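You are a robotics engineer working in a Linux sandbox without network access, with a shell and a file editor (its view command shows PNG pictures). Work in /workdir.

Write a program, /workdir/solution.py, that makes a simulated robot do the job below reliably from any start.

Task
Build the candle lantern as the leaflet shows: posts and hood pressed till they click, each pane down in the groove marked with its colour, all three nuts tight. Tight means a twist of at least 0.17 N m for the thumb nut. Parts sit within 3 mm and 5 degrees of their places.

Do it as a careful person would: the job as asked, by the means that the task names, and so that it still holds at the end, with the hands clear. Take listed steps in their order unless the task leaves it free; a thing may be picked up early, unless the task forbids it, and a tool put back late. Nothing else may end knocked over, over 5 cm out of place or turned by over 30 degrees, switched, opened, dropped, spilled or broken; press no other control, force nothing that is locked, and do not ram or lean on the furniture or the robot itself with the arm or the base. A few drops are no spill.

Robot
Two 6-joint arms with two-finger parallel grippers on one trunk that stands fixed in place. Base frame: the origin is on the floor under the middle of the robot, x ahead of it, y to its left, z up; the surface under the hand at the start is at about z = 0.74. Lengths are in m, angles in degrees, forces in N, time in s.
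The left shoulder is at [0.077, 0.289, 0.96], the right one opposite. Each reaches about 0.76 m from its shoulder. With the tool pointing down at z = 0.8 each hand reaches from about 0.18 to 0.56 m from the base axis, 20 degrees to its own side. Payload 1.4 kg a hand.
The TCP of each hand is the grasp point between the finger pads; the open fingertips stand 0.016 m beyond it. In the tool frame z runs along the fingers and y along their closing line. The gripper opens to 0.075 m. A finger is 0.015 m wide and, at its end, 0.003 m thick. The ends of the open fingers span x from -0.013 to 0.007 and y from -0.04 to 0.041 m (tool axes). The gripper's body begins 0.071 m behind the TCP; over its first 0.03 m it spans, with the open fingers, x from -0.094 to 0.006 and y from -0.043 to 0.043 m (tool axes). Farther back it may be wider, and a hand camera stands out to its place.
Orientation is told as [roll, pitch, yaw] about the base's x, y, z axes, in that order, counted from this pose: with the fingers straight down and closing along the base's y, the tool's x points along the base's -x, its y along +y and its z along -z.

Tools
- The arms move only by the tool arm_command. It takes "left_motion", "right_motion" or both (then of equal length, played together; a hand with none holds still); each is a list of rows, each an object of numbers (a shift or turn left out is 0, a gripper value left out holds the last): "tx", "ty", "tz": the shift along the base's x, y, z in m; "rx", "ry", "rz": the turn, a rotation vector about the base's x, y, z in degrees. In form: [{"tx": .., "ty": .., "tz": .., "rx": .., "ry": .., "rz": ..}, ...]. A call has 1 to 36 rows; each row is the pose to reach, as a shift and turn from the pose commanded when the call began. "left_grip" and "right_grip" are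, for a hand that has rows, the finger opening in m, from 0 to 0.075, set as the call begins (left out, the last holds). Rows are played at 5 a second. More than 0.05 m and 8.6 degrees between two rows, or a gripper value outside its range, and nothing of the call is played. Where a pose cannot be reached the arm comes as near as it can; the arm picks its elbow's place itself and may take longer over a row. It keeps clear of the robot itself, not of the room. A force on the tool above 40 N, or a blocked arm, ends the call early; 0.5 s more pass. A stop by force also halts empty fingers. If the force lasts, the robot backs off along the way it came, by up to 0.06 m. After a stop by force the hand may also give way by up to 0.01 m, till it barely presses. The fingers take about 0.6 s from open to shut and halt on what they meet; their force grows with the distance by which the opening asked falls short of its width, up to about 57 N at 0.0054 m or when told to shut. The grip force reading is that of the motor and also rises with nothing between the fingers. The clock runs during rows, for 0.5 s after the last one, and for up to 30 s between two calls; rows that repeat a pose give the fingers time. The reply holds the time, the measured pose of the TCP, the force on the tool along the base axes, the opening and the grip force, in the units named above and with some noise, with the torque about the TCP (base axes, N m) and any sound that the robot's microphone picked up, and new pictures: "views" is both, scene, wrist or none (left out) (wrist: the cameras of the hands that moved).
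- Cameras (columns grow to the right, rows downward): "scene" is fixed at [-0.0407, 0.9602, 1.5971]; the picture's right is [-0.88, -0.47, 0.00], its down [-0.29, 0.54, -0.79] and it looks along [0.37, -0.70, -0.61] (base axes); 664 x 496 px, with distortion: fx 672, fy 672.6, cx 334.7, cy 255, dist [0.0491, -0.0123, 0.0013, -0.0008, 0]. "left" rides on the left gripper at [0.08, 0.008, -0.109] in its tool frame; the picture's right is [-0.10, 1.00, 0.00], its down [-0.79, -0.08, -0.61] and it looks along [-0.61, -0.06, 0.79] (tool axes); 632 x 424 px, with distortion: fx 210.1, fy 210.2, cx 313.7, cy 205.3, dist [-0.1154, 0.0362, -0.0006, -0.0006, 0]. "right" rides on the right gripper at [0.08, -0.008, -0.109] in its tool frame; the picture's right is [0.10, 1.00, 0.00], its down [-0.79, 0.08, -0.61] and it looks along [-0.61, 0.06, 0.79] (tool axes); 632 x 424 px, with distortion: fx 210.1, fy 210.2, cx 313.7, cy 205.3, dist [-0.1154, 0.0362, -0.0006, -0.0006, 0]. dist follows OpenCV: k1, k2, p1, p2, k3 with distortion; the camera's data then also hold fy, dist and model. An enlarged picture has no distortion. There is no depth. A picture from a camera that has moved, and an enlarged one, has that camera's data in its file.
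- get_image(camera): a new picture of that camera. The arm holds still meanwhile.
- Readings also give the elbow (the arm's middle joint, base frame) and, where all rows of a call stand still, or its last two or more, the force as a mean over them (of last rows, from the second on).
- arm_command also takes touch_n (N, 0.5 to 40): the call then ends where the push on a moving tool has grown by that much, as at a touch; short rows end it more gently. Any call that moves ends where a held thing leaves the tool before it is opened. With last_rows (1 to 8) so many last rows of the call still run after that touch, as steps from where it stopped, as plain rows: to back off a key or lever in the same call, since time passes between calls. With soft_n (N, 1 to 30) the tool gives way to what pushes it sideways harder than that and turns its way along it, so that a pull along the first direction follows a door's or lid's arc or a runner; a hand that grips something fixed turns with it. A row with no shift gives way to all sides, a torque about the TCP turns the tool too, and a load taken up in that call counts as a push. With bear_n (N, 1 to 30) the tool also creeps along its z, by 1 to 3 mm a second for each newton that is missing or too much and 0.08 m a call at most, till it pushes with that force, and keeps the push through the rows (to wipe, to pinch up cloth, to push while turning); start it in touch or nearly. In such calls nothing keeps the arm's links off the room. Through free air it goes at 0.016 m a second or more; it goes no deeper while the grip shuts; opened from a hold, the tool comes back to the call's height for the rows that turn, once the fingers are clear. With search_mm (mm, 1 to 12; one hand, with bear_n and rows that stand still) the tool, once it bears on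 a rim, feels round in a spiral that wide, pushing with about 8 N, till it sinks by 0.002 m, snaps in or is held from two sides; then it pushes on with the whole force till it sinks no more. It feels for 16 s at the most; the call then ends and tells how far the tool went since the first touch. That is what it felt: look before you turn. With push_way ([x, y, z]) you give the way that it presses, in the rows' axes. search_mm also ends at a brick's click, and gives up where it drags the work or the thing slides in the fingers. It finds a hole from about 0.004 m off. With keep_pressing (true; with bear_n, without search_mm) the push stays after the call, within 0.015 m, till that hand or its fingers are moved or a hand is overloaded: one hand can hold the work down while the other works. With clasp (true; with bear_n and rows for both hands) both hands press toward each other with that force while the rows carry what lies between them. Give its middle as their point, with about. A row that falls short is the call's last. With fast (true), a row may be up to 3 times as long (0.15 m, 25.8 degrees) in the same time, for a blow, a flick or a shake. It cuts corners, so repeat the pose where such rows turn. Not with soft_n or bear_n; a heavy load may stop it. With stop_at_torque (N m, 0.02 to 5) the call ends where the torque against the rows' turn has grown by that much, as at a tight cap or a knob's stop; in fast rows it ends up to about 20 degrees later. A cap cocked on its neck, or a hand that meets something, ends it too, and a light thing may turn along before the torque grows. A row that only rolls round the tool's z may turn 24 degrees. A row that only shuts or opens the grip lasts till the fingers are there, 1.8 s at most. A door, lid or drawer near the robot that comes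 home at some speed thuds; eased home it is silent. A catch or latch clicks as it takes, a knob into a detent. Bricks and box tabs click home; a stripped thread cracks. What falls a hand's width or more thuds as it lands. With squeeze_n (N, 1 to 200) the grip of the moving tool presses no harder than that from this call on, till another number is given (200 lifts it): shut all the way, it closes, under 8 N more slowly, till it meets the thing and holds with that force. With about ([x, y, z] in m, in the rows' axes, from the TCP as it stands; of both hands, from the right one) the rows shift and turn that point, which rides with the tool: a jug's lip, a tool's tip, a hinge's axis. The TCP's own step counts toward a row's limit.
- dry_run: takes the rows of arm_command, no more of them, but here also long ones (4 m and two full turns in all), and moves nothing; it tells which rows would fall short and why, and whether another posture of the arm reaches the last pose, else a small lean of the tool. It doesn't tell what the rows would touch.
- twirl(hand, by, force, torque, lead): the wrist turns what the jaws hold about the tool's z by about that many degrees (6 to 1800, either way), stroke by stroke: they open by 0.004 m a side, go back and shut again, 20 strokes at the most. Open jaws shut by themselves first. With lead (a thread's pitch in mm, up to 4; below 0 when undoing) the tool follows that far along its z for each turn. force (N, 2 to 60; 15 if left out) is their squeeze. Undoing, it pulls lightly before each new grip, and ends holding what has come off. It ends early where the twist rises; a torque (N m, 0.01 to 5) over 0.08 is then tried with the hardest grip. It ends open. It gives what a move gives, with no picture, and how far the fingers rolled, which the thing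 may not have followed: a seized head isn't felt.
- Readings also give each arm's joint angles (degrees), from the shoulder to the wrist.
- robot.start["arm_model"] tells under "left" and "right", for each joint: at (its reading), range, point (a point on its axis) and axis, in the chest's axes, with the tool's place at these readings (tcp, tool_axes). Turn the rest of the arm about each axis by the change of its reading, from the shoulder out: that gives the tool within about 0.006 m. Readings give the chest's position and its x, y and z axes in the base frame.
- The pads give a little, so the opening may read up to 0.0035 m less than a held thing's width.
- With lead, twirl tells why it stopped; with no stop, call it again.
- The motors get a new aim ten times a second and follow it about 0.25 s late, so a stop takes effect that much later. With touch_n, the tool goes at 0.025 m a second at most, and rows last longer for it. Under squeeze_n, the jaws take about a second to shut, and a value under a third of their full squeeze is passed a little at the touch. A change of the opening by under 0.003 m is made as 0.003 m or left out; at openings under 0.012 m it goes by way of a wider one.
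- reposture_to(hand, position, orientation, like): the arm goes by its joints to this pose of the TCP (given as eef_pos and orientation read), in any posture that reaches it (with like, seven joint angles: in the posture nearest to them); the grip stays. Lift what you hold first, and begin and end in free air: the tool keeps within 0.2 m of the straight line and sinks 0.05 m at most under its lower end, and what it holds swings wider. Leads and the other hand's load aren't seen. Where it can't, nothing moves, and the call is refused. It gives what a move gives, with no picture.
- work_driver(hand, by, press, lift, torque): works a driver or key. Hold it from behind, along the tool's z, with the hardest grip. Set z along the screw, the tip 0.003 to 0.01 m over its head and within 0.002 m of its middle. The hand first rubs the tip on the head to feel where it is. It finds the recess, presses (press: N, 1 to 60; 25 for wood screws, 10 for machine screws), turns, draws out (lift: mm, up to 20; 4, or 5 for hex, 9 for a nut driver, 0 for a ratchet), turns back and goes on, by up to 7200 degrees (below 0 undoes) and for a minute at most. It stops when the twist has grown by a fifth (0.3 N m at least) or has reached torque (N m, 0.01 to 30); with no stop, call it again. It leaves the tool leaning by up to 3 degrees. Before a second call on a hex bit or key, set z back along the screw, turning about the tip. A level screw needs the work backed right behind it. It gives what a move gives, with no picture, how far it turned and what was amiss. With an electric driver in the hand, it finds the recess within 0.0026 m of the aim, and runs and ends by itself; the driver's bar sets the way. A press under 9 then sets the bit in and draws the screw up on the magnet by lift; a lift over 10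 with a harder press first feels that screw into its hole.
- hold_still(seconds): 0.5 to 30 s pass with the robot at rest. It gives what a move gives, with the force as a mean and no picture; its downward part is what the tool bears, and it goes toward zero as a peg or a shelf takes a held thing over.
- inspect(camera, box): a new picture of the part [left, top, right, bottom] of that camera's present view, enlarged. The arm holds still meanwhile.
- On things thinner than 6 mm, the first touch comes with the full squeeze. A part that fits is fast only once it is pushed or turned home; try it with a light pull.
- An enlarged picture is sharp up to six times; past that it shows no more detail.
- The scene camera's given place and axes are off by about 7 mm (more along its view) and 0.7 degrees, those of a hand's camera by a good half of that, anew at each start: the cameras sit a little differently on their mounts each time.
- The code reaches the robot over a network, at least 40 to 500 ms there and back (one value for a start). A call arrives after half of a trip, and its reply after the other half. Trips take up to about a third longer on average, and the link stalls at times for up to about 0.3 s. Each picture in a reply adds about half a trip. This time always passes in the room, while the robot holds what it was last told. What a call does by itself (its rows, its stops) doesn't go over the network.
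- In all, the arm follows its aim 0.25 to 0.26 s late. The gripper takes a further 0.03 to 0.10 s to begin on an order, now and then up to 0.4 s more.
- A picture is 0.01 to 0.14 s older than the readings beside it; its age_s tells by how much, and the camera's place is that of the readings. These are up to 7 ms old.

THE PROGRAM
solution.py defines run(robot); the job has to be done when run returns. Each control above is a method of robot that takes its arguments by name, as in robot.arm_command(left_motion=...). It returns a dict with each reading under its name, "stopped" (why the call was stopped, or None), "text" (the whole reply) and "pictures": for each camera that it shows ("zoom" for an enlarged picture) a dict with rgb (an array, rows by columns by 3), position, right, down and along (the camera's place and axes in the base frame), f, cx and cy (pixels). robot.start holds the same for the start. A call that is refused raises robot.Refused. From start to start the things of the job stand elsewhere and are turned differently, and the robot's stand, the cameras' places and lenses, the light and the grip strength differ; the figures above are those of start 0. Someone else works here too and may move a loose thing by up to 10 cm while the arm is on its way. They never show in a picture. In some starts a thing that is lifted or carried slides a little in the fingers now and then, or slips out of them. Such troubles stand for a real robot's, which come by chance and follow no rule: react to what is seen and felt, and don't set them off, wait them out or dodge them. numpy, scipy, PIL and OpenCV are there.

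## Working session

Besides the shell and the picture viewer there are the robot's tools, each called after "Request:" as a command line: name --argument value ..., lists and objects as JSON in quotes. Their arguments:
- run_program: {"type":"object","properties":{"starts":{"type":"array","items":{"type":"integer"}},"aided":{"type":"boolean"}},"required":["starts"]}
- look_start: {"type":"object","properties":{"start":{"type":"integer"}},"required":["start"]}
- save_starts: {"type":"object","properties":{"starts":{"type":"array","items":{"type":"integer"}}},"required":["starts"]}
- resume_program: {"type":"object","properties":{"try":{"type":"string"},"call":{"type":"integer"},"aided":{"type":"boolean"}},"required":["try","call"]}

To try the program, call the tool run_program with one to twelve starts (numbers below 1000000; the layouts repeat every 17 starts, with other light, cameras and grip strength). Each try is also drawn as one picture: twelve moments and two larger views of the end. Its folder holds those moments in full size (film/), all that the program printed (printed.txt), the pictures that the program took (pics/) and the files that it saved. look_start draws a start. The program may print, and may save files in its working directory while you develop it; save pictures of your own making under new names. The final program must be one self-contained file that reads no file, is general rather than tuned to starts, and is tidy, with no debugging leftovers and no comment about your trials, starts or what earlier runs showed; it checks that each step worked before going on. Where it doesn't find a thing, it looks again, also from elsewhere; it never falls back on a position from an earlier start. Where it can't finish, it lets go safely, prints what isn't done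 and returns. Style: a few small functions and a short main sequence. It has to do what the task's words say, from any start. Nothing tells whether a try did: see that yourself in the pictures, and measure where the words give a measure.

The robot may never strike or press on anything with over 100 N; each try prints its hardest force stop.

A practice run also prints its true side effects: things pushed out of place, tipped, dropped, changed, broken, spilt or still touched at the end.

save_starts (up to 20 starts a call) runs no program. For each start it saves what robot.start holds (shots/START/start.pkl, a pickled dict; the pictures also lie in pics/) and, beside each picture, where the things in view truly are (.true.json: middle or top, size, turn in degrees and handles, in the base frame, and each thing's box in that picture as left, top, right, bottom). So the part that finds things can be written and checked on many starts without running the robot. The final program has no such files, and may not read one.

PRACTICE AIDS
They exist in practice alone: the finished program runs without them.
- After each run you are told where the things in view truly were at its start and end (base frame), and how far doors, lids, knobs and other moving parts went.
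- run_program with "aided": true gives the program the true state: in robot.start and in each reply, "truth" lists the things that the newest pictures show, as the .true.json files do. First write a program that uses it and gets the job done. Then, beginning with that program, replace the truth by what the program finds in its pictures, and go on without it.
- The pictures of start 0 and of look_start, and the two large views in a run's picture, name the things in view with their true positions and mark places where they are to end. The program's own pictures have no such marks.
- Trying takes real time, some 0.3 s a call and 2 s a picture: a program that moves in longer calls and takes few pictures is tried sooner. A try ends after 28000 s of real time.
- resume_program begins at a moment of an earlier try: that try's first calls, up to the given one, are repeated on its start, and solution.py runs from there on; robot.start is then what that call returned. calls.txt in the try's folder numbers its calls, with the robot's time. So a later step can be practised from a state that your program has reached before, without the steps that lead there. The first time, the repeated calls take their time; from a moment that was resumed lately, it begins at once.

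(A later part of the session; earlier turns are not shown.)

```bash
cd /workdir && cat src/d_arm.py src/e_cell.py
```

```text
# ---------------------------------------------------------------- cameras and arms

LINKS = np.array([(0, 0, 0), (0.02, 0, 0), (0, 0, 0.264), (0.245, 0, 0.06), (0, 0, -0.074), (0, 0, 0)])
TOOL = pose((-0.044, 0, -0.1663), DOWN)
AXES = np.eye(3)[[2, 1, 1, 1, 0, 2]]
UPPER_ARM, FOREARM, STRAIGHT = 0.264, np.hypot(0.245, 0.06), -np.arctan2(0.245, 0.06)
LOWEST = np.array([-110, -50, STRAIGHT / DEGREE + 14, -172, -80, -112]) * DEGREE
HIGHEST = np.array([110, 110, 78, -8, 80, 112]) * DEGREE
MASSES = np.array([0, 1.47, 0.98, 0.47, 0.4, 0.65])
CENTRES = np.array([(0, 0, 0, 1), (0, 0, 0.13, 1), (0.12, 0, 0.055, 1), (0, 0, -0.055, 1), (0, 0, 0, 1),
                    (0, 0, -0.08, 1)])
LIMBS = (block((-0.045, -0.045, 0), (0.045, 0.045, 0.3)), block((-0.04, -0.045, 0.01), (0.29, 0.045, 0.11)),
         block((-0.045, -0.06, -0.12), (0.075, 0.06, 0.04)))
STIFFNESS = np.array([80, 80, 80, 10, 10, 10])
WIDE = 0.075

# A joint's true angle differs from its reading by an offset, by sag and slack under its load, by
# play as the motor pulls and by a gain.  The shoulder and the camera sit a little off as well.
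USUAL_ERRORS = np.r_[[0] * 6, 0, 0.0007, 0.0007, 0.005, 0.006, 0, [0] * 6,
                     -0.0028, -0.0007, -0.0002, -0.0003, -0.0008, -0.0007, [0] * 18]
ERROR_SIZES = np.r_[[0.02] * 3, [0.05] * 3, 1e-6, 0.001, 0.0015, 0.005, 0.008, 1e-6,
                    [1e-6] * 3, 0.002, 0.002, 1e-6, [0.0005] * 6, [0.006] * 6,
                    [0.003] * 3, [0.006] * 3, 0.003, 0.003, 0.006, [0.007] * 3]

# A joint rests off its aim by an offset and by friction, each with a share that grows with its
# load, and by the weight of what is held.
USUAL_LAGS = np.r_[[0] * 6, [-0.02] * 6, np.array([0.2, 0.12, 0.28, 0.3, 0.25, 0.33]) * DEGREE, 0, 0.08, 0.05, 0.05, 0.08, 0, 0]
LAG_SIZES = np.r_[[0.002] * 6, [0.025] * 6, [0.0015] * 6, [0.025] * 6, 0]


def chain(shoulder, angles):
    """The places of the six joints and of the tool."""
    places = [shoulder]
    for link, axis, angle in zip(LINKS, AXES, angles):
        places.append(places[-1] @ pose(link, spin(axis * angle)))
    return np.array(places[1:] + [places[-1] @ TOOL])


def unchain(shoulder, tool):
    """The joint angles for a place of the tool; out of reach the elbow is straight."""
    wrist = inverse(shoulder) @ tool @ inverse(TOOL)
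    x, y, z = wrist[:3, 3]
    swing = np.arctan2(y, x)
    axes = spin(-swing * UP) @ wrist[:3, :3]
    pitch = np.arctan2(axes[0, 2], axes[2, 2])
    out, up = np.hypot(x, y) - 0.02 + 0.074 * np.sin(pitch), z + 0.074 * np.cos(pitch)
    bend = np.arccos(np.clip((out ** 2 + up ** 2 - UPPER_ARM ** 2 - FOREARM ** 2) / (2 * UPPER_ARM * FOREARM), -1, 1))
    lean = np.arctan2(out, up) - np.arctan2(FOREARM * np.sin(bend), UPPER_ARM + FOREARM * np.cos(bend))
    return np.array([swing, lean, bend + STRAIGHT, pitch - lean - bend - STRAIGHT,
                     -np.arcsin(np.clip(axes[1, 2], -1, 1)), np.arctan2(axes[1, 0], axes[1, 1])])


def joint_axes(places):
    return np.einsum('nij,nj->ni', places[:6, :3, :3], AXES)


def joint_loads(places):
    """The torques that the arm's weight puts on the joints."""
    moments = np.einsum('nij,nj->ni', places[:6, :2], CENTRES) * MASSES[:, None]
    levers = np.cumsum(moments[::-1], 0)[::-1] - np.cumsum(MASSES[::-1])[::-1, None] * places[:6, :2, 3]
    axes = joint_axes(places)
    return 9.81 * (levers[:, 0] * axes[:, 1] - levers[:, 1] * axes[:, 0])


def pointing(point, yaw, tilt):
    """The tool at a point, leaning from straight down by tilt toward the heading yaw."""
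    return pose(point) @ turned(yaw) @ pose(axes=spin((0, -tilt * DEGREE, 0)) @ DOWN)


def camera_place(picture):
    left, _, right = np.linalg.svd(np.c_[picture['right'], picture['down'], picture['along']])
    return pose(picture['position'], left @ right)


@functools.lru_cache(None)
def hand_shape(opening):
    """Tips (2), fingers (4), body, motor, camera and its strut as solids in the tool's axes."""
    levels = [(0.016, -0.005, 0.003), (-0.012, -0.031, 0.008), (-0.05, -0.069, 0.024), (-0.075, -0.1, 0.037)]
    shape = Shape()
    for pair, side in itertools.product(zip(levels, levels[1:]), (1, -1)):
        shape += solid([(x, side * (opening / 2 + y), z)
                        for z, back, thickness in pair for x in (0.007, back) for y in (0, thickness)])
    camera = block((-0.012, -0.019, -0.024), (0.012, 0.019, 0)).at(pose((0.08, 0, -0.109), spin((0, -0.66, 0))))
    return (shape + block((-0.096, -0.055, -0.105), (0.008, 0.055, -0.071))
            + block((-0.08, -0.036, -0.21), (-0.008, 0.036, -0.105))
            + camera + block((-0.02, -0.012, -0.137), (0.085, 0.012, -0.118)))


def finger_shape(opening):
    """The edges of the fingers as their own camera sees them."""
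    outer = np.array([(0.0068, 0.0031, 0.014), (0.007, 0.0076, -0.012), (0.0071, 0.0226, -0.048)])
    inner = np.array([(-0.0055, 0, 0.014), (-0.0172, 0.0001, 0.0016), (-0.0549, 0.0027, -0.04)])
    end = np.array([(0.0065, 0.0002, 0.016), (0.0065, 0.002, 0.016)])
    edges = sum((strokes(p[:-1], p[1:], 0.0015) for p in (outer, inner, end, end)), Shape()).edges
    edges[:, 0, 1] += opening / 2
    return Shape(np.r_[edges, edges * (1, -1, 1)])


class Camera:
    """The fixed camera, with what is known of how far it sits from its given place."""

    def __init__(self, robot, name):
        self.robot, self.name, self.lens = robot, name, robot.start['pictures'][name]
        self.mount = camera_place(self.lens)
        self.expect(np.zeros(6), np.array([0.005, 0.005, 0.01, 0.01, 0.01, 0.01]))

    def expect(self, usual, sizes):
        self.usual, self.sizes, self.errors, self.spread = usual, sizes, usual.copy(), np.diag(sizes)

    def given_place(self):
        return self.mount

    def posture(self, picture=None):
        return None

    def placed(self, posture):
        """The camera's true place, and how it moves with each of the errors."""
        place = nudge(self.mount, self.errors)
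        return place, carry(place)

    def look(self, points, margin):
        """An enlarged picture of a point, or of several, with a margin around."""
        seen = apply(inverse(self.placed(self.posture())[0]), np.reshape(points, (-1, 1, 3)))
        rays = (seen[..., :2] + margin * np.array([(1, 0), (-1, 0), (0, 1), (0, -1)])) / np.maximum(seen[..., 2:], 0.03)
        rays = rays.reshape(-1, 2)
        square = np.minimum((rays ** 2).sum(1, keepdims=True), 3)
        k1, k2 = self.lens['dist'][:2]
        pixels = rays * (1 + k1 * square + k2 * square ** 2) * self.lens['f'] + (self.lens['cx'], self.lens['cy'])
        size = np.array(self.lens['rgb'].shape[1::-1])
        low = np.clip(pixels.min(0), 0, size - 60)
        box = np.r_[low, np.clip(pixels.max(0), low + 60, size)].astype(int).tolist()
        return View(self.ask('inspect', camera=self.name, box=box)['pictures']['zoom'], self)

    def ask(self, control, **arguments):
        try:
            return getattr(self.robot, control)(**arguments)
        except self.robot.Refused as refusal:
            raise Trouble(refusal) from None


class Arm(Camera):
    """An arm and its camera.  Angles are as read; places are true ones."""

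    def __init__(self, robot, name):
        super().__init__(robot, name)
        self.expect(USUAL_ERRORS, ERROR_SIZES)
        self.side = 1 if name == 'left' else -1
        self.shoulder = pose(np.add(robot.start['chest position'], (0.06, 0.3 * self.side, 0)).round(3))
        self.read(robot.start)
        self.mount = inverse(chain(self.shoulder, self.angles)[-1]) @ self.mount
        self.lags, self.lag_cover = USUAL_LAGS.copy(), np.diag(LAG_SIZES ** 2)
        self.children, self.shut, self.clicked = [], False, False
        self.take_over()

    def read(self, reply):
        self.reply = reply
        axes = Rotation.from_euler('xyz', reply[self.name + '_orientation'], degrees=True).as_matrix() @ DOWN
        self.angles = unchain(self.shoulder, pose(reply[self.name + '_eef_pos'], axes))
        self.opening = reply[self.name + '_grip_width']

    def take_over(self):
        """Command the pose that the arm stands in, so that the command is known."""
        self.aim, reply = self.angles, self.reply
        self.read(self.ask('reposture_to', hand=self.name, position=list(reply[self.name + '_eef_pos']),
                           orientation=list(reply[self.name + '_orientation']),
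                           like=list(reply[self.name + '_joint angles'])))

    def causes(self, angles, lag=np.zeros(6)):
        loads = joint_loads(chain(self.shoulder, angles))
        return np.array([np.ones(6), loads, np.tanh(loads / 0.05), np.clip(lag / 0.004, -1, 1),
                         angles - (0, 0.5, 0, -1.2, 0, 0)])

    def slip(self, causes):
        return (self.errors[:30].reshape(5, 6) * causes).sum(0)

    def places(self, angles, lag=np.zeros(6)):
        return chain(nudge(self.shoulder, self.errors[30:36]), angles + self.slip(self.causes(angles, lag)))

    @property
    def place(self):
        return self.places(*self.posture())[-1]

    def posture(self, picture=None):
        if picture:
            self.angles = unchain(self.shoulder, camera_place(picture) @ inverse(self.mount))
        return self.angles, self.aim - self.angles

    def placed(self, posture):
        places = self.places(*posture)
        place, axes = places[-1] @ nudge(self.mount, self.errors[36:]), joint_axes(places)
        screws = np.c_[np.cross(places[:6, :3, 3], axes), axes].T
        return place, np.hstack([screws * cause for cause in self.causes(*posture)]
                                + [carry(self.shoulder), carry(place)])

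    def solve(self, tool):
        """The angles that bring the tool to a place, or None."""
        true = angles = unchain(nudge(self.shoulder, self.errors[30:36]), tool)
        near_trunk = true[1] < 0 and -UPPER_ARM * np.sin(true[1]) * np.sin(true[0]) * self.side > 0.07
        if near_trunk or (true < LOWEST - 0.1).any() or (true > HIGHEST + 0.1).any():
            return None
        for _ in range(2):
            angles = true - self.slip(self.causes(angles))
        return angles if (angles > LOWEST).all() and (angles < HIGHEST).all() else None

    def shape(self):
        return hand_shape(round(self.opening, 3)).at(self.place)

    def limbs(self):
        return sum((limb.at(place) for limb, place in zip(LIMBS, self.places(self.angles)[1:])), Shape())

    def command(self, rows, **options):
        reply = self.ask('arm_command', **{self.name + '_motion': rows}, **options)
        self.read(reply)
        self.clicked |= 'snap' in reply['text'] or 'click' in reply['text']
        if reply['stopped'] or 'out of reach' in reply['text']:
            self.take_over()
        if reply['stopped']:
            raise Trouble(reply['stopped'])

    def play(self, aims, opening=None):
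        """Command these angles one after the other."""
        aims, tools = [self.aim, *aims], [chain(self.shoulder, a)[-1] for a in (self.aim, *aims)]
        k = 1
        while k < len(aims):
            change = gap(tools[k - 1], tools[k])
            if norm(change[:3]) < 0.045 and norm(change[3:]) < 8.4 * DEGREE:
                k += 1
            else:
                aims.insert(k, (aims[k - 1] + aims[k]) / 2)
                tools.insert(k, chain(self.shoulder, aims[k])[-1])
        for k in range(0, len(aims) - 1, 36):
            start, *rest = tools[k:k + 37]
            rows = [np.r_[t[:3, 3] - start[:3, 3], spin_vector(t @ inverse(start)) / DEGREE] for t in rest]
            self.aim = aims[k + len(rest)]
            self.command([dict(zip(('tx', 'ty', 'tz', 'rx', 'ry', 'rz'), r.tolist())) for r in rows],
                         **({} if opening is None else {self.name + '_grip': min(opening, WIDE)}))

    def lag_terms(self, angles, lead):
        places = self.places(angles)
        loads = joint_loads(places) / STIFFNESS
        held = (places[-1] @ self.children[0].local if self.children else places[-1])[:3, 3]
        return np.c_[np.eye(6), np.diag(loads), np.diag(lead), np.diag(lead * abs(loads)), self.bearing(angles, held, UP)]

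    def aiming(self, angles, lead=np.zeros(6)):
        """The aim that brings the arm to these angles, if each joint comes from below (1) or above (-1)."""
        return angles + self.lag_terms(angles, lead) @ self.lags

    def expect_weight(self, weight):
        self.lag_cover[-1], self.lag_cover[:, -1] = 0, 0
        self.lags[-1], self.lag_cover[-1, -1] = weight, (0.4 * weight) ** 2

    def leading(self, path):
        """Aims for a path of angles that lead each joint by its friction, and the last lead."""
        rest, last, aims = self.aiming(self.angles), self.angles, []
        lead = np.clip((self.aim - rest) / np.maximum(self.aiming(last, np.ones(6)) - rest, 0.001), -1, 1)
        for angles in path:
            lead, last = np.clip(lead + (angles - last) / (0.12 * DEGREE), -1, 1), angles
            aims.append(self.aiming(angles, lead))
        return aims, lead

    def learn(self, lead):
        """Learn from where the arm has come to rest in free air."""
        places, terms = self.places(self.angles), self.lag_terms(self.angles, lead)
        axes = joint_axes(places)
        by_tool = np.linalg.inv(np.c_[np.cross(axes, places[-1, :3, 3] - places[:6, :3, 3]), axes].T)
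        noise = by_tool @ doubt(0.0009, 0.0009, 0.2, 0.2) ** 2 @ by_tool.T + np.diag((0.02 - 0.018 * abs(lead)) ** 2)
        self.lag_cover[:6, :6] += np.eye(6) * 0.0003 ** 2
        surprise = self.aim - self.angles - terms @ self.lags
        firmness = np.linalg.inv(terms @ self.lag_cover @ terms.T + noise)
        gain = self.lag_cover @ terms.T @ firmness / max(1, surprise @ firmness @ surprise / 15)
        self.lags, self.lag_cover = self.lags + gain @ surprise, self.lag_cover - gain @ terms @ self.lag_cover

    def glide(self, path, opening=None, free=True):
        """Follow a path of angles and ease into its end."""
        before = [self.angles, *path][-2]
        aims, lead = self.leading([*path[:-1], *(before + share * (path[-1] - before) for share in (0.6, 0.9, 1))])
        self.play(aims, opening)
        if free:
            self.learn(lead)
        say(f'    glide {self.name} miss',((path[-1]-self.angles)/DEGREE).round(2),'lead',lead.round(1),'mm',(1e3*(self.place-self.places(path[-1])[-1])[:3,3]).round(1),'w %.2f'%self.lags[-1])  #DEV

    def way(self, tools):
        path = [self.solve(tool) for tool in tools]
        if any(angles is None for angles in path):
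            raise Trouble('out of reach')
        return path

    def move(self, tool, step=0.01, free=True):
        self.glide(self.way(line(self.place, tool, step)), free=free)

    def bearing(self, angles, point, force, twist=0.0):
        """How far the aim must lie beyond the angles to give a force at a point, and a twist to the left."""
        places = self.places(angles)
        axes = joint_axes(places)
        return (np.cross(axes, point - places[:6, :3, 3]) @ force + twist * axes[:, 2]) / STIFFNESS

    def relax(self):
        self.play([self.aiming(self.angles)])

    def grip(self, opening, squeeze=200):
        self.shut = opening == 0
        self.command([{}], squeeze_n=squeeze, **{self.name + '_grip': min(opening, WIDE)})

    def grips(self, kind):
        return self.shut and max(kind.grip.width - 0.005, 0.0008) < self.opening < kind.grip.width + 0.003


# ---------------------------------------------------------------- the table and what is on it

class Thing:
    """A part or a rack.  It stands free, or goes along with a parent: a thing or an arm."""

    def __init__(self, kind, place, parent=None):
        self.kind, self.children, self.parent, self.orange, self.done = kind, [], None, None, False
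        self.put(place, parent)
        self.home = parent, self.local

    def put(self, place, parent=None):
        if self.parent:
            self.parent.children.remove(self)
        if parent:
            parent.children.append(self)
        self.parent, self.local = parent, inverse(parent.place) @ place if parent else place

    @property
    def place(self):
        return self.parent.place @ self.local if self.parent else self.local

    @property
    def skin(self):
        return apply(self.place, self.whole().skin)

    @property
    def middle(self):
        skin = self.skin
        return (skin.min(0) + skin.max(0)) / 2

    def whole(self):
        """The thing's shape together with that of its children."""
        return sum((child.whole().at(child.local) for child in self.children), self.kind.shape)

    def family(self):
        return [self, *self.children]


@dataclass
class Sighting:
    """A thing (or None, for the fingers) as a camera saw it."""
    camera: Camera
    posture: tuple
    thing: Thing
    seen: np.ndarray
    weight: np.ndarray

    def misfit(self):
        """The weighted misfit, and its slopes by the camera's errors and by the thing's place."""
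        place, slopes = self.camera.placed(self.posture)
        target = self.thing.place if self.thing else self.camera.places(*self.posture)[-1]
        if not self.thing:
            slopes[:, :36] = 0
        return (self.weight @ gap(self.seen, inverse(place) @ target),
                -self.weight @ carry(inverse(target)) @ slopes, self.weight[:, (0, 1, 5)])


class Cell:
    """The robot and all that is known of the table."""

    def __init__(self, robot):
        self.scene, self.arms = Camera(robot, 'scene'), [Arm(robot, 'left'), Arm(robot, 'right')]
        self.things, self.sightings, self.edge, self.marks = [], [], None, {}

    def all(self, kind):
        return [thing for thing in self.things if thing.kind is kind]

    @property
    def lantern(self):
        return self.all(BASE)[0]

    def other(self, arm):
        return self.arms[arm is self.arms[0]]

    def shapes(self, without=()):
        return [t.kind.shape.at(t.place) for t in self.things if t not in without]

    def hiders(self, without=()):
        return [body for shape in self.shapes([*without, *self.all(PANE)]) for body in shape.solids]

    def obstacles(self, without=()):
        return np.concatenate([shape.skin for shape in self.shapes(without)] + [np.zeros((1, 3))])

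    def look(self, camera, points, margin):
        view = camera.look(points, margin)
        for arm in self.arms:
            view.hiders += arm.shape().solids[:7] if arm is camera else (arm.shape() + arm.limbs()).solids
        return view

    def fit(self, thing, views, spread):
        return fit(views, thing.whole(), thing.place, spread, self.hiders(thing.family()))

    def note(self, view, thing, found):
        """Keep a fit for the calibration."""
        cover = np.linalg.inv(found.firmness + np.eye(6)) + doubt(0.0003, 0.0003, 0.1, 0.1) ** 2
        self.sightings.append(Sighting(view.camera, view.posture, thing, inverse(view.place) @ found.place,
                                       np.linalg.cholesky(np.linalg.inv(cover)).T))

    def calibrate(self):
        """Find the errors of cameras and arms, and the places of the things, that fit all sightings."""
        cameras = [self.scene, *self.arms]
        things = list(dict.fromkeys(s.thing for s in self.sightings if s.thing))
        ends = np.cumsum([0] + [len(c.errors) for c in cameras] + [3] * len(things))
        columns = {owner: slice(a, b) for owner, a, b in zip(cameras + things, ends, ends[1:])}
        sizes = np.concatenate([c.sizes for c in cameras] + [np.ones(3 * len(things))])
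        for tolerance in (1e6, 1e3, 100, 30):
            firmness, pull = np.diag(sizes ** -2.0), np.zeros(len(sizes))
            for camera in cameras:
                pull[columns[camera]] = (camera.usual - camera.errors) / camera.sizes ** 2
            for sighting in self.sightings:
                misfit, by_camera, by_thing = sighting.misfit()
                slopes = np.zeros((6, len(sizes)))
                slopes[:, columns[sighting.camera]] = by_camera
                if sighting.thing:
                    slopes[:, columns[sighting.thing]] = by_thing
                trust = 1 / (1 + misfit @ misfit / tolerance)
                firmness += trust * slopes.T @ slopes
                pull -= trust * slopes.T @ misfit
            step = np.linalg.solve(firmness, pull)
            for camera in cameras:
                own = columns[camera]
                camera.errors = camera.errors + step[own]
                camera.spread = np.linalg.cholesky(np.linalg.inv(firmness[own, own]))
            for thing in things:
                x, y, turn = step[columns[thing]]
                thing.put(nudge(thing.place, (x, y, 0, 0, 0, turn)))


def blur_of(view, place):
    """How far a thing may seem off in a view, for want of knowing the camera's place."""
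    return joined(carry(inverse(place)) @ view.camera.placed(view.posture)[1] @ view.camera.spread,
                  doubt(0.0007, 0.0007, 0.15, 0.15))


# ---------------------------------------------------------------- moving without touching

# The room that each solid of the hand needs, and that it would like to have.
NEEDS = np.array([-0.001] * 2 + [0.001] * 4 + [0.004] * 4)
LIKES = np.array([0.003] * 2 + [0.008] * 4 + [0.018] * 4)


def crowding(places, opening, obstacles, margin=0.0, load=()):
    """How much the arm is crowded in a posture: 0 if it is free, infinite if it would touch."""
    tool, solids = places[-1], hand_shape(round(min(opening, WIDE), 3)).solids + list(load)
    near = apply(inverse(tool), obstacles[norm(obstacles - tool[:3, 3]) < 0.25])
    rooms = []
    for body in solids:
        close = near[norm(near - body.middle) < body.radius + 0.03]
        distances = (close @ body.faces[:, :3].T + body.faces[:, 3]).max(1)
        rooms.append(distances.min(initial=(body.corners @ tool[2, :3]).min() + tool[2, 3] - TABLE))
    elbow, wrist = places[2:4, :3, 3]
    joints = [wrist, (2 * wrist + elbow) / 3, (wrist + 2 * elbow) / 3]
    rooms.append(min(min(norm(obstacles - joint).min(), joint[2] - TABLE) for joint in joints) - 0.05)
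    needs, likes = (np.r_[limits, [limits[2]] * len(load), limits[-1]] for limits in (NEEDS, LIKES))
    if (rooms < needs).any():
        return np.inf
    return 2 * (np.maximum((likes + margin - rooms) / (likes + margin - needs), 0) ** 2).sum()


def strain(angles):
    """How awkward a posture is."""
    bend = (angles[2] - STRAIGHT) / DEGREE
    return 2 * (max(0, 45 - bend) / 33) ** 2 + (angles[4] / 1.1) ** 2 + 0.6 * (angles[5] / 1.9) ** 4


def ascent(arm, angles):
    """Postures from this one upward, drawn in where the arm must."""
    tool, path = arm.places(angles)[-1], [angles]
    inward = unit((arm.shoulder - tool)[:3, 3] * (1, 1, 0))
    while tool[2, 3] < TABLE + 0.4:
        for step in (UP, unit(2 * UP + inward), unit(UP + inward), unit(UP + 2 * inward), inward):
            higher = arm.solve(pose(0.016 * step) @ tool)
            if higher is not None:
                break
        else:
            break
        tool = pose(0.016 * step) @ tool
        path.append(higher)
    return path


def joint_line(arm, start, end):
    change = gap(arm.places(start)[-1], arm.places(end)[-1])
    count = int(max(norm(change[:3]) / 0.03, norm(change[3:]) / (7 * DEGREE), abs(end - start).max() / 0.15)) + 1
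    return np.linspace(start, end, count + 1)


def travel(cell, arm, angles, opening=None):
    """Go up, across and down to a posture, as high as it takes to clear everything."""
    other = cell.other(arm)
    obstacles = np.r_[cell.obstacles(arm.children), other.shape().skin[::3], other.limbs().skin[::13]]
    load = [body.at(thing.local) for thing in arm.children for body in thing.kind.shape.solids]
    width, routes = max(arm.opening, opening or 0), []
    up, down = ascent(arm, arm.angles), ascent(arm, angles)
    heights = [np.array([arm.places(a)[-1, 2, 3] for a in path[:-1]]) for path in (up, down)]

    def tightness(posture, margin):
        return min(crowding(arm.places(posture), width, obstacles, margin, load), 100)

    upright_cost = functools.lru_cache(None)(lambda k, n: tightness((up, down)[k][n], 0))
    for height in np.arange(TABLE, TABLE + 0.43, 0.032):
        rise, fall = (int((h < height).sum()) for h in heights)
        across = joint_line(arm, up[rise], down[fall])
        tight = sum(tightness(posture, 0.014) for posture in np.linspace(across[0], across[-1], 2 * len(across)))
        passed = sum(upright_cost(k, n) for k, count in enumerate((rise, fall)) for n in range(2, count))
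        routes.append((tight + passed + 0.03 * (rise + fall), [*up[1:rise + 1], *across, across[-1], *down[fall::-1]]))
        if tight < 0.2:
            break
    cost, path = min(routes, key=lambda route: route[0])
    say(f'travel {arm.name} cost {cost:.2f} rows {len(path)} of {len(routes)}')  #DEV
    if cost >= 100:
        raise Trouble('no free way')
    arm.glide(path, opening)
    if abs(arm.angles - angles).max() > 0.1:
        raise Trouble('the arm falls short')


def parking(arm):
    return np.array([42 * arm.side, 2, 6, -14, 0, -7 * arm.side]) * DEGREE


def parked(arm):
    return abs(arm.angles - parking(arm)).max() < 0.1


def park(cell, arm):
    if not parked(arm):
        travel(cell, arm, parking(arm))


def go_alone(cell, arm, angles, opening=None):
    """Travel with the other arm out of the way."""
    park(cell, cell.other(arm))
    travel(cell, arm, angles, opening)


def gazing(point, distance, yaw, tilt, lean, roll=0):
    """The tool's place for its camera to see a point, lean degrees off the fingers' direction."""
    axes = (pointing((0, 0, 0), yaw, tilt) @ turned(roll))[:3, :3]
    return pose(point - axes @ (distance * np.array([-np.sin(lean * DEGREE), 0, np.cos(lean * DEGREE)])
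                                + (0.08, 0, -0.109)), axes)


def bearing_to(arm, point):
    return heading(point[:2] - arm.shoulder[:2, 3])


def aloft(arm, tool):
    """The angles for a place of the tool that is well above all on the table, or None."""
    lowest = min(tool[2, 3], (tool @ arm.mount)[2, 3])
    return arm.solve(tool) if lowest > TABLE + 0.21 and tool[0, 3] > 0.2 and tool[1, 3] * arm.side > -0.12 else None
```

```bash
cd /workdir && cat src/c_vision.py src/f_survey.py
```

```text
# ---------------------------------------------------------------- fitting wire models to pictures

class View:
    """An enlarged picture, the place of its camera, and the robot's own solids in it."""

    def __init__(self, picture, camera):
        self.focal, self.centre = picture['f'], np.array([picture['cx'], picture['cy']])
        self.light = cv2.GaussianBlur((picture['rgb'].astype('f4') / 255) ** 2, (0, 0), 0.8)
        self.size = np.array(self.light.shape[1::-1])
        self.camera, self.posture = camera, camera.posture(picture)
        self.place, self.blur, self.hiders, self.maps = camera.placed(self.posture)[0], np.zeros((6, 6)), [], {}

    def project(self, points):
        seen = apply(inverse(self.place), points)
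        return seen[..., :2] / np.maximum(seen[..., 2:], 0.01) * self.focal + self.centre

    def shows(self, pixels):
        return ((pixels > 3) & (pixels < self.size - 4)).all(-1)

    def gather(self, maps, layers, points):
        """The values of maps (of any scale) at points; 0 outside the picture."""
        pixels = self.project(points)
        index = ((pixels + 0.5) * maps.shape[2] / self.size[0]).astype(int)
        index = np.clip(index, 0, np.array(maps.shape[:0:-1]) - 1)
        return np.where(self.shows(pixels), maps[layers, index[..., 1], index[..., 0]], 0).astype('f4')

    def edge_maps(self, blur, contrast):
        """Blurred maps of the edges' strength, for eight directions."""
        if (blur, contrast) not in self.maps:
            scale = 1 if blur < 4 else 0.5
            image = cv2.resize(255 * np.sqrt(self.light), None, fx=scale, fy=scale, interpolation=cv2.INTER_AREA)
            gx, gy = (cv2.Sobel(image, -1, *order, scale=1 / 8) for order in ((1, 0), (0, 1)))
            xx, yy, xy = (np.einsum('ijk,ijk->ij', a, b) for a, b in ((gx, gx), (gy, gy), (gx, gy)))
            power, angle = (xx + yy) / (image.mean(2) + 30) ** 2, np.arctan2(2 * xy, xx - yy)
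            strength = power / (power + contrast ** 2)
            layers = (strength * np.exp(6 * np.cos(angle - np.float32(k * np.pi / 4)) - 6) for k in range(8))
            layers = (cv2.GaussianBlur(cv2.GaussianBlur(m, (0, 0), 1) ** 2, (0, 0), blur * scale) for m in layers)
            self.maps[blur, contrast] = np.sqrt(np.array(list(layers)) * blur * scale).astype('f2')
        return self.maps[blur, contrast]

    def tint(self, hue):
        """A map of how well each pixel's colour goes with a material."""
        colour = np.sqrt(self.light)
        colour *= 0.5 / np.median(colour[::4, ::4], (0, 1))
        red, green, blue = colour.transpose(2, 0, 1)
        strength = (colour.max(2) - colour.min(2)) / (colour.max(2) + 0.05)
        if hue == WAX:
            return np.clip(2 - 5 * strength, 0, 1) * np.clip(10 * green - 2.8, 0, 1)
        if hue == WALNUT:
            return np.clip(4.5 - 10 * red, 0, 1) * np.clip(12 * (red - blue) / (red + 0.05), 0, 1)
        if hue == GLASS:
            return np.clip(5 * strength - 0.7, 0, 1)
        shade = (green - blue) / np.maximum(red - blue, 0.01)
        return np.clip(5 * strength - 0.7, 0, 1) * np.exp(-((shade - hue) / 0.3) ** 2)

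    def crossings(self, pixels, normals, reach, contrast):
        """Offsets and strengths of the picture's edges along short lines through pixels."""
        steps = np.arange(-reach - 2, reach + 2.1, 0.5)
        spots = pixels[:, None] + steps[:, None] * normals[:, None]
        along = normals[:, None, ::-1] * (1, -1)
        profile = sum(cv2.remap(self.light, (spots + k * along).astype('f4'), None, cv2.INTER_LINEAR,
                                borderMode=cv2.BORDER_REPLICATE) for k in (-1.5, 0, 1.5)) / 3
        slope, level = norm(profile[:, 2:] - profile[:, :-2]), profile[:, 2:-2].mean(2) + 1e-4
        a, b, c = slope[:, :-2], slope[:, 1:-1], slope[:, 2:]
        power, peak = (b / (2 * level + 0.235 * np.sqrt(level))) ** 2, (b > a) & (b >= c)
        offsets = steps[2:-2] + 0.25 * (a - c) / np.minimum(a - 2 * b + c, -1e-6)
        return offsets * peak, power / (power + contrast ** 2) * peak


class Outline:
    """The edge points of a shape that one view shows."""

    def __init__(self, view, shape, place, hiders=()):
        eye = view.place[:3, 3]
        self.view, self.contrast = view, shape.contrast
        self.points, self.ways = shape.outline(apply(inverse(place), eye))
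        spots = apply(place, self.points)
        keep = view.shows(view.project(spots)) & ((spots - eye) @ view.place[:3, 2] > 0.02)
        keep &= abs((unit(spots - eye) * (self.ways @ place[:3, :3].T)).sum(1)) < 0.98
        keep[keep] &= ~hidden(self.points[keep], apply(inverse(place), eye), shape.solids)
        keep[keep] &= ~hidden(spots[keep], eye, [*hiders, *view.hiders])
        self.points, self.ways = self.points[keep], self.ways[keep]

    def drawn(self, place):
        """Pixels, the edges' normals there, and how the pixels move as the place is nudged."""
        view, local = self.view, inverse(self.view.place) @ place
        seen = apply(local, self.points)
        slopes = (local[:2, :3] - seen[:, :2, None] / seen[:, 2:, None] * local[2, :3]) * view.focal / seen[:, 2:, None]
        normals = unit(np.einsum('nij,nj->ni', slopes, self.ways))[:, ::-1] * (1, -1)
        slopes = np.concatenate([slopes, np.cross(self.points[:, None], slopes)], 2)
        return view.project(apply(place, self.points)), normals, slopes

    def sample(self, place, count):
        """Some of the points, with the layer of the edge maps that each belongs to."""
        some = np.random.default_rng(0).permutation(len(self.points))[:count]
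        normals = self.drawn(place)[1][some]
        return self.points[some], np.round(np.arctan2(normals[:, 1], normals[:, 0]) * 8 / np.pi).astype(int) % 8

    def measure(self, place, width):
        """For each point: the slope of its offset, the offset of the nearest edge, and a weight."""
        pixels, normals, slopes = self.drawn(place)
        offsets, strengths = self.view.crossings(pixels, normals, int(2.5 * width) + 1, self.contrast)
        weights = strengths ** 2 * np.exp(-0.5 * (offsets / width) ** 2)
        best = np.arange(len(pixels)), weights.argmax(1)
        return np.einsum('ni,nij->nj', normals, slopes), offsets[best], weights[best]


@dataclass
class Fit:
    """A fitted place, how firmly the pictures hold it, and the share of the edges that they show."""
    place: np.ndarray
    firmness: np.ndarray
    quality: float


def outlines(views, shape, place, hiders):
    found = [Outline(view, shape, place, hiders) for view in views]
    return [outline for outline in found if len(outline.points) >= 12]


def search(traces, place, spread):
    """Try random places within the spread, from coarse to fine, and return the best."""
    random = np.random.default_rng(0)
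    samples = [trace.sample(place, 200 // len(traces)) for trace in traces]
    motion = np.concatenate([trace.drawn(place)[2] for trace in traces]) @ spread
    _, reach, ways = np.linalg.svd(motion.reshape(-1, 6) / np.sqrt(len(motion)), full_matrices=False)
    best, scatter = np.zeros((1, 6)), 1.2 * np.eye(6)
    for blur in [b for b in (12, 12, 6, 6, 3, 3, 1.5, 1.5) if b <= max(norm(reach) / 2, 3)]:
        tries = np.r_[best, random.choice(best, 1000) + random.normal(size=(1000, 6)) @ scatter]
        steps = tries @ spread.T
        turns = Rotation.from_rotvec(steps[:, 3:]).as_matrix().transpose(0, 2, 1)
        score = sum(trace.view.gather(trace.view.edge_maps(blur, trace.contrast), layers,
                                      apply(place, points @ turns + steps[:, None, :3])).sum(1)
                    for trace, (points, layers) in zip(traces, samples))
        best = tries[np.argsort(0.004 * (tries ** 2).sum(1) - score / (score.max() + 1e-9))[:30]]
        scatter = np.minimum(0.7 * blur / (reach + 1e-9), 0.5)[:, None] * ways
    return nudge(place, spread @ best[0])


def fit(views, shape, guess, spread, hiders=()):
    """The place near the guess where the shape's edges lie on those of the pictures.

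    The unknowns are a nudge within the spread, and for each view one within its own blur.
    """
    traces = outlines(views, shape, guess, hiders)
    place = search(traces, guess, spread) if traces else guess
    step = np.r_[np.linalg.solve(spread, gap(guess, place)), np.zeros(6 * len(views))]
    local = carry(inverse(guess))
    mixes = {view: np.hstack([spread] + [local @ other.blur * (other is view) for other in views]) for view in views}
    for widths in ((3, 2, 1.5), (1.5, 1, 1, 1)):
        traces = outlines(views, shape, place, hiders)
        if not traces:
            return Fit(guess, np.zeros((6, 6)), 0)
        for width in widths:
            measures = [trace.measure(nudge(guess, mixes[trace.view] @ step), width) for trace in traces]
            slopes, offsets, weights = map(np.concatenate, zip(*measures))
            mixed = np.concatenate([m[0] @ mixes[trace.view] for m, trace in zip(measures, traces)])
            trust = weights / (1.5 * width) ** 2
            step += np.linalg.solve(mixed.T * trust @ mixed + np.eye(len(step)), mixed.T * trust @ offsets - step)
            place = nudge(guess, spread @ step[:6])
    return Fit(place, slopes.T * trust @ slopes, weights.mean())


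def likeness(view, shape, hue, starts, spots):
    """How well colours and edges go with a shape, for each of the starts moved to each of the spots."""
    tint, skin = view.tint(hue)[None], shape.skin[::len(shape.skin) // 30 + 1]
    scores = np.array([view.gather(tint, 0, spots[:, None] + apply(start, skin)).mean(1) for start in starts])
    scores[scores < 0.3] = 0
    patches = np.round(spots[:, :2] / 0.1) @ (1, 100)
    for start, score in zip(starts, scores):
        for patch in np.unique(patches[score > 0]):
            near = (patches == patch) & (score > 0)
            place = pose(spots[near].mean(0)) @ start
            points, layers = Outline(view, shape, place).sample(place, 100)
            edges = view.gather(view.edge_maps(3, shape.contrast), layers, spots[near, None] + apply(start, points))
            score[near] *= edges.sum(1) / (len(points) + 10)
    return scores


def scan(views, shape, hue, starts, spots, hiders):
    """The likeliest places of a shape, as one of the starts moved to one of the spots."""
    scores, counts = np.zeros((len(starts), len(spots))), np.full(len(spots), 0.5)
    for view in views:
        shown = view.shows(view.project(spots))
        shown[shown] = ~hidden(spots[shown] + 0.015 * UP, view.place[:3, 3], hiders + view.hiders)
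        if shown.any():
            scores[:, shown] += likeness(view, shape, hue, starts, spots[shown])
            counts += shown
    scores, places = scores / counts, []
    least = 0.3 * scores.max(initial=0.03)
    while len(places) < 5 and scores.max(initial=0) > least:
        k, spot = np.unravel_index(scores.argmax(), scores.shape)
        places.append(pose(spots[spot]) @ starts[k])
        scores[:, norm(spots - spots[spot]) < max(0.02, 0.4 * np.ptp(shape.skin, axis=0)[:2].min())] = 0
    return places


# ---------------------------------------------------------------- finding things

LANDMARKS = (BASE, ROOF, FRAME, POST_RACK, PANE_RACK)
LOOSE = (CUP, HOOD, NUT, NUT, NUT, CANDLE)
SEEN, SURE = 0.3, 0.42
LOOKALIKES = {
    BASE: [pose(), turned(60)],
    ROOF: [pose(), turned(60)],
    PANE_RACK: [pose((k * PITCH, 0, 0)) for k in (-1, 0, 1)],
    POST_RACK: [pose((0, k * PITCH, 0)) @ turned(a) for k in (-1, 0, 1) for a in (0, 180)]}


def table_spots(point, radius, step):
    x, y = np.mgrid[0.24:0.84:step, -0.6:0.6:step]
    spots = np.c_[x.ravel(), y.ravel(), np.full(x.size, TABLE)]
    return spots[norm((spots - point)[:, :2]) < radius]


def clearance(points, obstacles):
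    """How far each point lies from the nearest obstacle, seen from above."""
    return cKDTree(obstacles[:, :2]).query(points[:, :2])[0]


def new_thing(kind, place):
    thing = Thing(kind, place)
    for part, local in RACKED.get(kind, ()):
        Thing(part, place @ local, thing)
    return thing


def upright(place):
    return standing(place[:3, 3], heading(place[:3, 0]))


def candidates(cell, views, thing, point=0, radius=2):
    """Fits of a thing that may stand at any free spot near a point, the best first."""
    kind, shape, hiders = thing.kind, thing.whole(), cell.hiders(thing.family())
    spots = table_spots(point, radius, 0.008 if kind in LANDMARKS else 0.004)
    obstacles = cell.obstacles(thing.family())
    spots = spots[clearance(spots, obstacles[obstacles[:, 2] < TABLE + 0.06]) > 0.01]
    starts = [turned(heading(thing.place[:3, 0]) + a - kind.period / 2) for a in range(0, kind.period or 1, 12)]
    fits = [fit(views, shape, guess, joined(doubt(0.005, 0.002, 0.3, 7), 0.3 * blur_of(views[0], guess)), hiders)
            for guess in scan(views, shape, kind.hue, starts, spots, hiders)]
    return sorted(fits, key=lambda found: -found.quality)


def scene_views(cell):
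    for arm in cell.arms:
        park(cell, arm)
    return [cell.look(cell.scene, np.array([0.53, y, TABLE]), 0.3) for y in (0.3, 0, -0.3)]


def hand_views(cell):
    """Wide pictures of the table from the hands, one place after the other."""
    for x, y, tilt in ((0.48, 0.3, 10), (0.7, 0.35, 35), (0.42, 0.1, 5), (0.64, 0.08, 30)):
        for arm in cell.arms:
            point = np.array([x, y * arm.side, TABLE])
            yield view_from_above(cell, arm, point, 0.24, tilt)


def view_from_above(cell, arm, point, radius, tilt=10):
    for tilt, distance in itertools.product(range(tilt, 70, 5), (0.42, 0.47, 0.37)):
        angles = aloft(arm, gazing(point, distance, bearing_to(arm, point), tilt, 12))
        if angles is not None and strain(angles) < 2:
            (travel if abs(point[1]) > 0.25 else go_alone)(cell, arm, angles)
            break
    return cell.look(arm, point, radius)


def find_landmarks(cell):
    missing = list(LANDMARKS)
    for views in itertools.chain([scene_views(cell)], ([view] for view in hand_views(cell))):
        things = [new_thing(kind, pose()) for kind in missing]
        finds = [(found, thing) for thing in things for found in candidates(cell, views, thing)]
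        for found, thing in sorted(finds, key=lambda find: 0.1 * (find[1].kind is FRAME) - find[0].quality):
            free = clearance(apply(found.place, thing.kind.shape.skin), cell.obstacles()).min() > 0.003
            if found.quality > SURE and thing.kind in missing and free:
                thing.put(upright(found.place))
                cell.things += thing.family()
                missing.remove(thing.kind)
        if not missing:
            return
    raise Trouble('not found: ' + ', '.join(kind.name for kind in missing))


def note_scene(cell):
    """Let the fixed camera see the large things."""
    for thing in cell.things:
        if thing.kind in (BASE, ROOF, FRAME, POST_RACK):
            view = cell.look(cell.scene, thing.skin, 0.03)
            found = cell.fit(thing, [view], joined(blur_of(view, thing.place), doubt(0.004, 0.001, 0.1, 1.5)))
            if found.quality > SURE:
                cell.note(view, thing, found)
                cell.calibrate()


def calibrate_arm(cell, arm, random):
    """Look at the fingers and at the large things, each time from where there is most to learn."""
    marks = cell.all(BASE) + [t for t in cell.things if t.kind in (ROOF, FRAME, POST_RACK) and t.place[1, 3] * arm.side > 0]
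    choices = []
    for thing, point in [(t, t.middle) for t in marks] * 150:
        sample = random.uniform((0.22, -80, 0, 5, -35), (0.36, 80, 55, 22, 35))
        angles = aloft(arm, gazing(point, sample[0], bearing_to(arm, point) + sample[1], *sample[2:]))
        if angles is not None and strain(angles) < 2:
            slopes = carry(inverse(thing.place)) @ arm.placed((angles, np.zeros(6)))[1]
            choices.append((thing, angles, np.linalg.solve(doubt(0.0005, 0.0005, 0.15, 0.15), slopes)))

    def worth(choice):
        thing, angles, slopes = choice
        news, known = slopes @ arm.spread, sum(s.thing is thing and s.camera is arm for s in cell.sightings)
        return (np.linalg.slogdet(np.eye(6) + news @ news.T)[1] - 0.5 * abs(angles - arm.angles).max()
                - known * (0.5 if thing.kind is BASE else 1.5))

    for count in range(22):
        done = [s for s in cell.sightings if s.camera is arm]
        if len(done) >= 15:
            return
        choice = max((c for c in choices if count > 2 or c[0].kind is BASE), key=worth)
        choices = [c for c in choices if c is not choice]
        thing, angles, _ = choice
        travel(cell, arm, angles, WIDE)
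        if sum(s.thing is None for s in done) < 2:
            view = arm.look(arm.place[:3, 3], 0.045)
            tool = arm.places(*view.posture)[-1]
            found = fit([view], finger_shape(arm.opening), tool, doubt(0.004, 0.005, 0.4, 0.4))
            if found.quality > SEEN:
                cell.note(view, None, found)
        view = cell.look(arm, thing.skin, 0.04 if count < 2 else 0.015)
        found = cell.fit(thing, [view], joined(blur_of(view, thing.place), doubt(0.004, 0.001, 0.1, 1.5)))
        if found.quality > SEEN:
            cell.note(view, thing, found)
            cell.calibrate()
    raise Trouble(f'the {arm.name} camera does not make out the parts')


def close_views(cell, thing):
    """Pictures of a thing from near by, the most promising first."""
    point, choices = thing.middle, []
    hiders, skin = cell.hiders(thing.family()), apply(thing.place, thing.kind.shape.skin[::7])
    for arm, yaw, tilt, distance in itertools.product(cell.arms, (0, -35, 35), (5, 20, 35, 50), (0.27, 0.33, 0.4)):
        tool = gazing(point, distance, bearing_to(arm, point) + yaw, tilt, 12)
        angles = None if arm.children else aloft(arm, tool)
        if angles is not None:
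            blocked = hidden(skin, (tool @ arm.mount)[:3, 3], hiders).mean()
            choices.append((5 * blocked + 10 * distance + 0.3 * strain(angles) - point[1] * arm.side, arm, angles))
    for _, arm, angles in sorted(choices, key=lambda choice: choice[0])[:12:3]:
        go_alone(cell, arm, angles, WIDE)
        yield cell.look(arm, thing.skin, 0.03)


def settle(cell, thing):
    """Tell a thing's place from those in which it looks nearly the same."""
    changes = LOOKALIKES[thing.kind]
    shape, hiders, scores = thing.whole(), cell.hiders(thing.family()), np.zeros(len(changes))
    for view in close_views(cell, thing):
        found = cell.fit(thing, [view], joined(blur_of(view, thing.place), doubt(0.008, 0.001, 0.1, 2)))
        if found.quality > SEEN:
            thing.put(upright(found.place))
            scores += [Outline(view, shape, p, hiders).measure(p, 1)[2].mean() for p in found.place @ changes]
        say('settle',scores)  #DEV
        if np.ptp(np.sort(scores)[-2:]) > 0.015:
            return thing.put(thing.place @ changes[scores.argmax()])
    raise Trouble(f'it is unclear how the {thing.kind.name} stands')


def redness(view, points, hiders):
    """How much red exceeds green at those of the points that show."""
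    points = points[view.shows(view.project(points)) & ~hidden(points, view.place[:3, 3], hiders + view.hiders)]
    red, green = (view.gather(view.light.transpose(2, 0, 1), k, points) for k in (0, 1))
    return (red - green) / (red + green + 1e-3)


def read_colours(cell, thing, patches):
    """Which three of six patches (points, and the solids that spoil their look) are orange."""
    samples = [[] for _ in patches]
    for view in close_views(cell, thing):
        found = cell.fit(thing, [view], joined(blur_of(view, thing.place), doubt(0.002, 0.001, 0.1, 1)))
        shift, eye = found.place @ inverse(thing.place), view.place[:3, 3]
        for sample, (points, others) in zip(samples, patches):
            points = apply(shift, points)
            sample.extend(redness(view, points[~hidden(2 * points - eye, eye, others)], cell.hiders(thing.family())))
        if min(map(len, samples)) >= 10:
            levels = np.array([np.median(sample) for sample in samples])
            say('levels',levels)  #DEV
            if np.diff(np.sort(levels))[2] > 0.12:
                return levels > np.median(levels)
    raise Trouble(f'the colours on the {thing.kind.name} are unclear')


def read_marks(cell, base):
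    mark = np.r_[oblong(0.002, 0.012, 0.016), oblong(0.002, 0.007, 0.016), oblong(0.002, 0.002, 0.016)]
    marks = read_colours(cell, base, [(apply(base.place @ corner(a, MARK_RADIUS, 0), mark), []) for a in SIDES])
    cell.marks = dict(zip(SIDES, marks))


def read_panes(cell, rack):
    panes = rack.children
    face = np.array([(0, y, z) for y in np.linspace(-0.023, 0.023, 9) for z in np.linspace(0.04, 0.122, 14)])
    patches = [(apply(pane.place, face), [PANE.shape.solids[0].at(p.place) for p in panes if p is not pane])
               for pane in panes]
    for pane, orange in zip(panes, read_colours(cell, rack, patches)):
        pane.orange = orange


def find_edge(cell, views):
    """The table's front edge is where its bright top begins."""
    x, y = np.mgrid[0.15:0.45:0.002, -0.4:0.4:0.02]
    points, rises = np.stack([x, y, np.full(x.shape, TABLE)], -1), 0
    for view in views:
        light = view.gather(view.light.transpose(2, 0, 1), 1, points)
        rise = (light[4:] - light[:-4]) / (light[4:] + light[:-4] + 0.02)
        rises += np.where(np.minimum(light[4:], light[:-4]) > 0, np.clip(rise, -0.5, 0.5), 0).sum(1)
    cell.edge = x[2 + rises.argmax(), 0]


def find_loose(cell):
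    missing, views, more = list(LOOSE), scene_views(cell), hand_views(cell)
    for count in (4, 2, 2):
        views += itertools.islice(more, count)
        for kind in dict.fromkeys(missing):
            for found in candidates(cell, views, Thing(kind, pose())):
                free = clearance(apply(found.place, kind.shape.skin), cell.obstacles()).min() > 0.001
                if kind in missing and free and found.quality > SURE:
                    cell.things.append(Thing(kind, upright(found.place)))
                    missing.remove(kind)
        if not missing:
            return find_edge(cell, views)
    raise Trouble('not found: ' + ', '.join(kind.name for kind in missing))


def survey(cell):
    random = np.random.default_rng(len(cell.sightings))
    cell.things, cell.sightings = [], []
    find_landmarks(cell)
    note_scene(cell)
    for arm in cell.arms:
        calibrate_arm(cell, arm, random)
        park(cell, arm)
    for kind in LOOKALIKES:
        settle(cell, *cell.all(kind))
    find_loose(cell)


def searching_views(cell, point):
    """Ever more pictures of the table: first around a point, then all over."""
    free = [arm for arm in cell.arms if not arm.children]
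    arm = min(free, key=lambda arm: norm(point - arm.shoulder[:3, 3]))
    views = [view_from_above(cell, arm, point, 0.17)]
    yield views, 0.15
    views = views + scene_views(cell)
    yield views, 0.25
    more = hand_views(cell)
    for _ in range(2):
        views = views + list(itertools.islice(more, 4))
        yield views, 2


def find_again(cell, thing, nooks=()):
    """Find a thing that may have moved: where it was, in one of the nooks (holder, place), or on the table."""
    point, hiders = standing(thing.place[:3, 3])[:3, 3], cell.hiders(thing.family())
    for views, radius in searching_views(cell, point):
        finds = [(fit(views, thing.whole(), place, joined(blur_of(views[0], place), doubt(0.003, 0.002, 1, 2)), hiders),
                  holder) for holder, place in nooks]
        finds += [(found, None) for found in candidates(cell, views, thing, point, radius)]
        found, holder = max(finds, key=lambda find: find[0].quality, default=(Fit(None, None, 0), None))
        if found.quality > SURE:
            say('FOUND', thing.kind.name, found.quality, holder and holder.kind.name, found.place[:3, 3] - thing.place[:3, 3])  #DEV
            last = thing.place
            thing.put(found.place if holder else upright(found.place), holder)
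            if thing.kind in LOOKALIKES and norm(gap(last, found.place) * (10, 10, 0, 0, 0, 1)) > 0.1:
                settle(cell, thing)
                thing.put(min(thing.place @ thing.kind.turns(), key=lambda place: norm(gap(last, place)[3:])))
            return
    raise Trouble(f'the {thing.kind.name} is lost')
```

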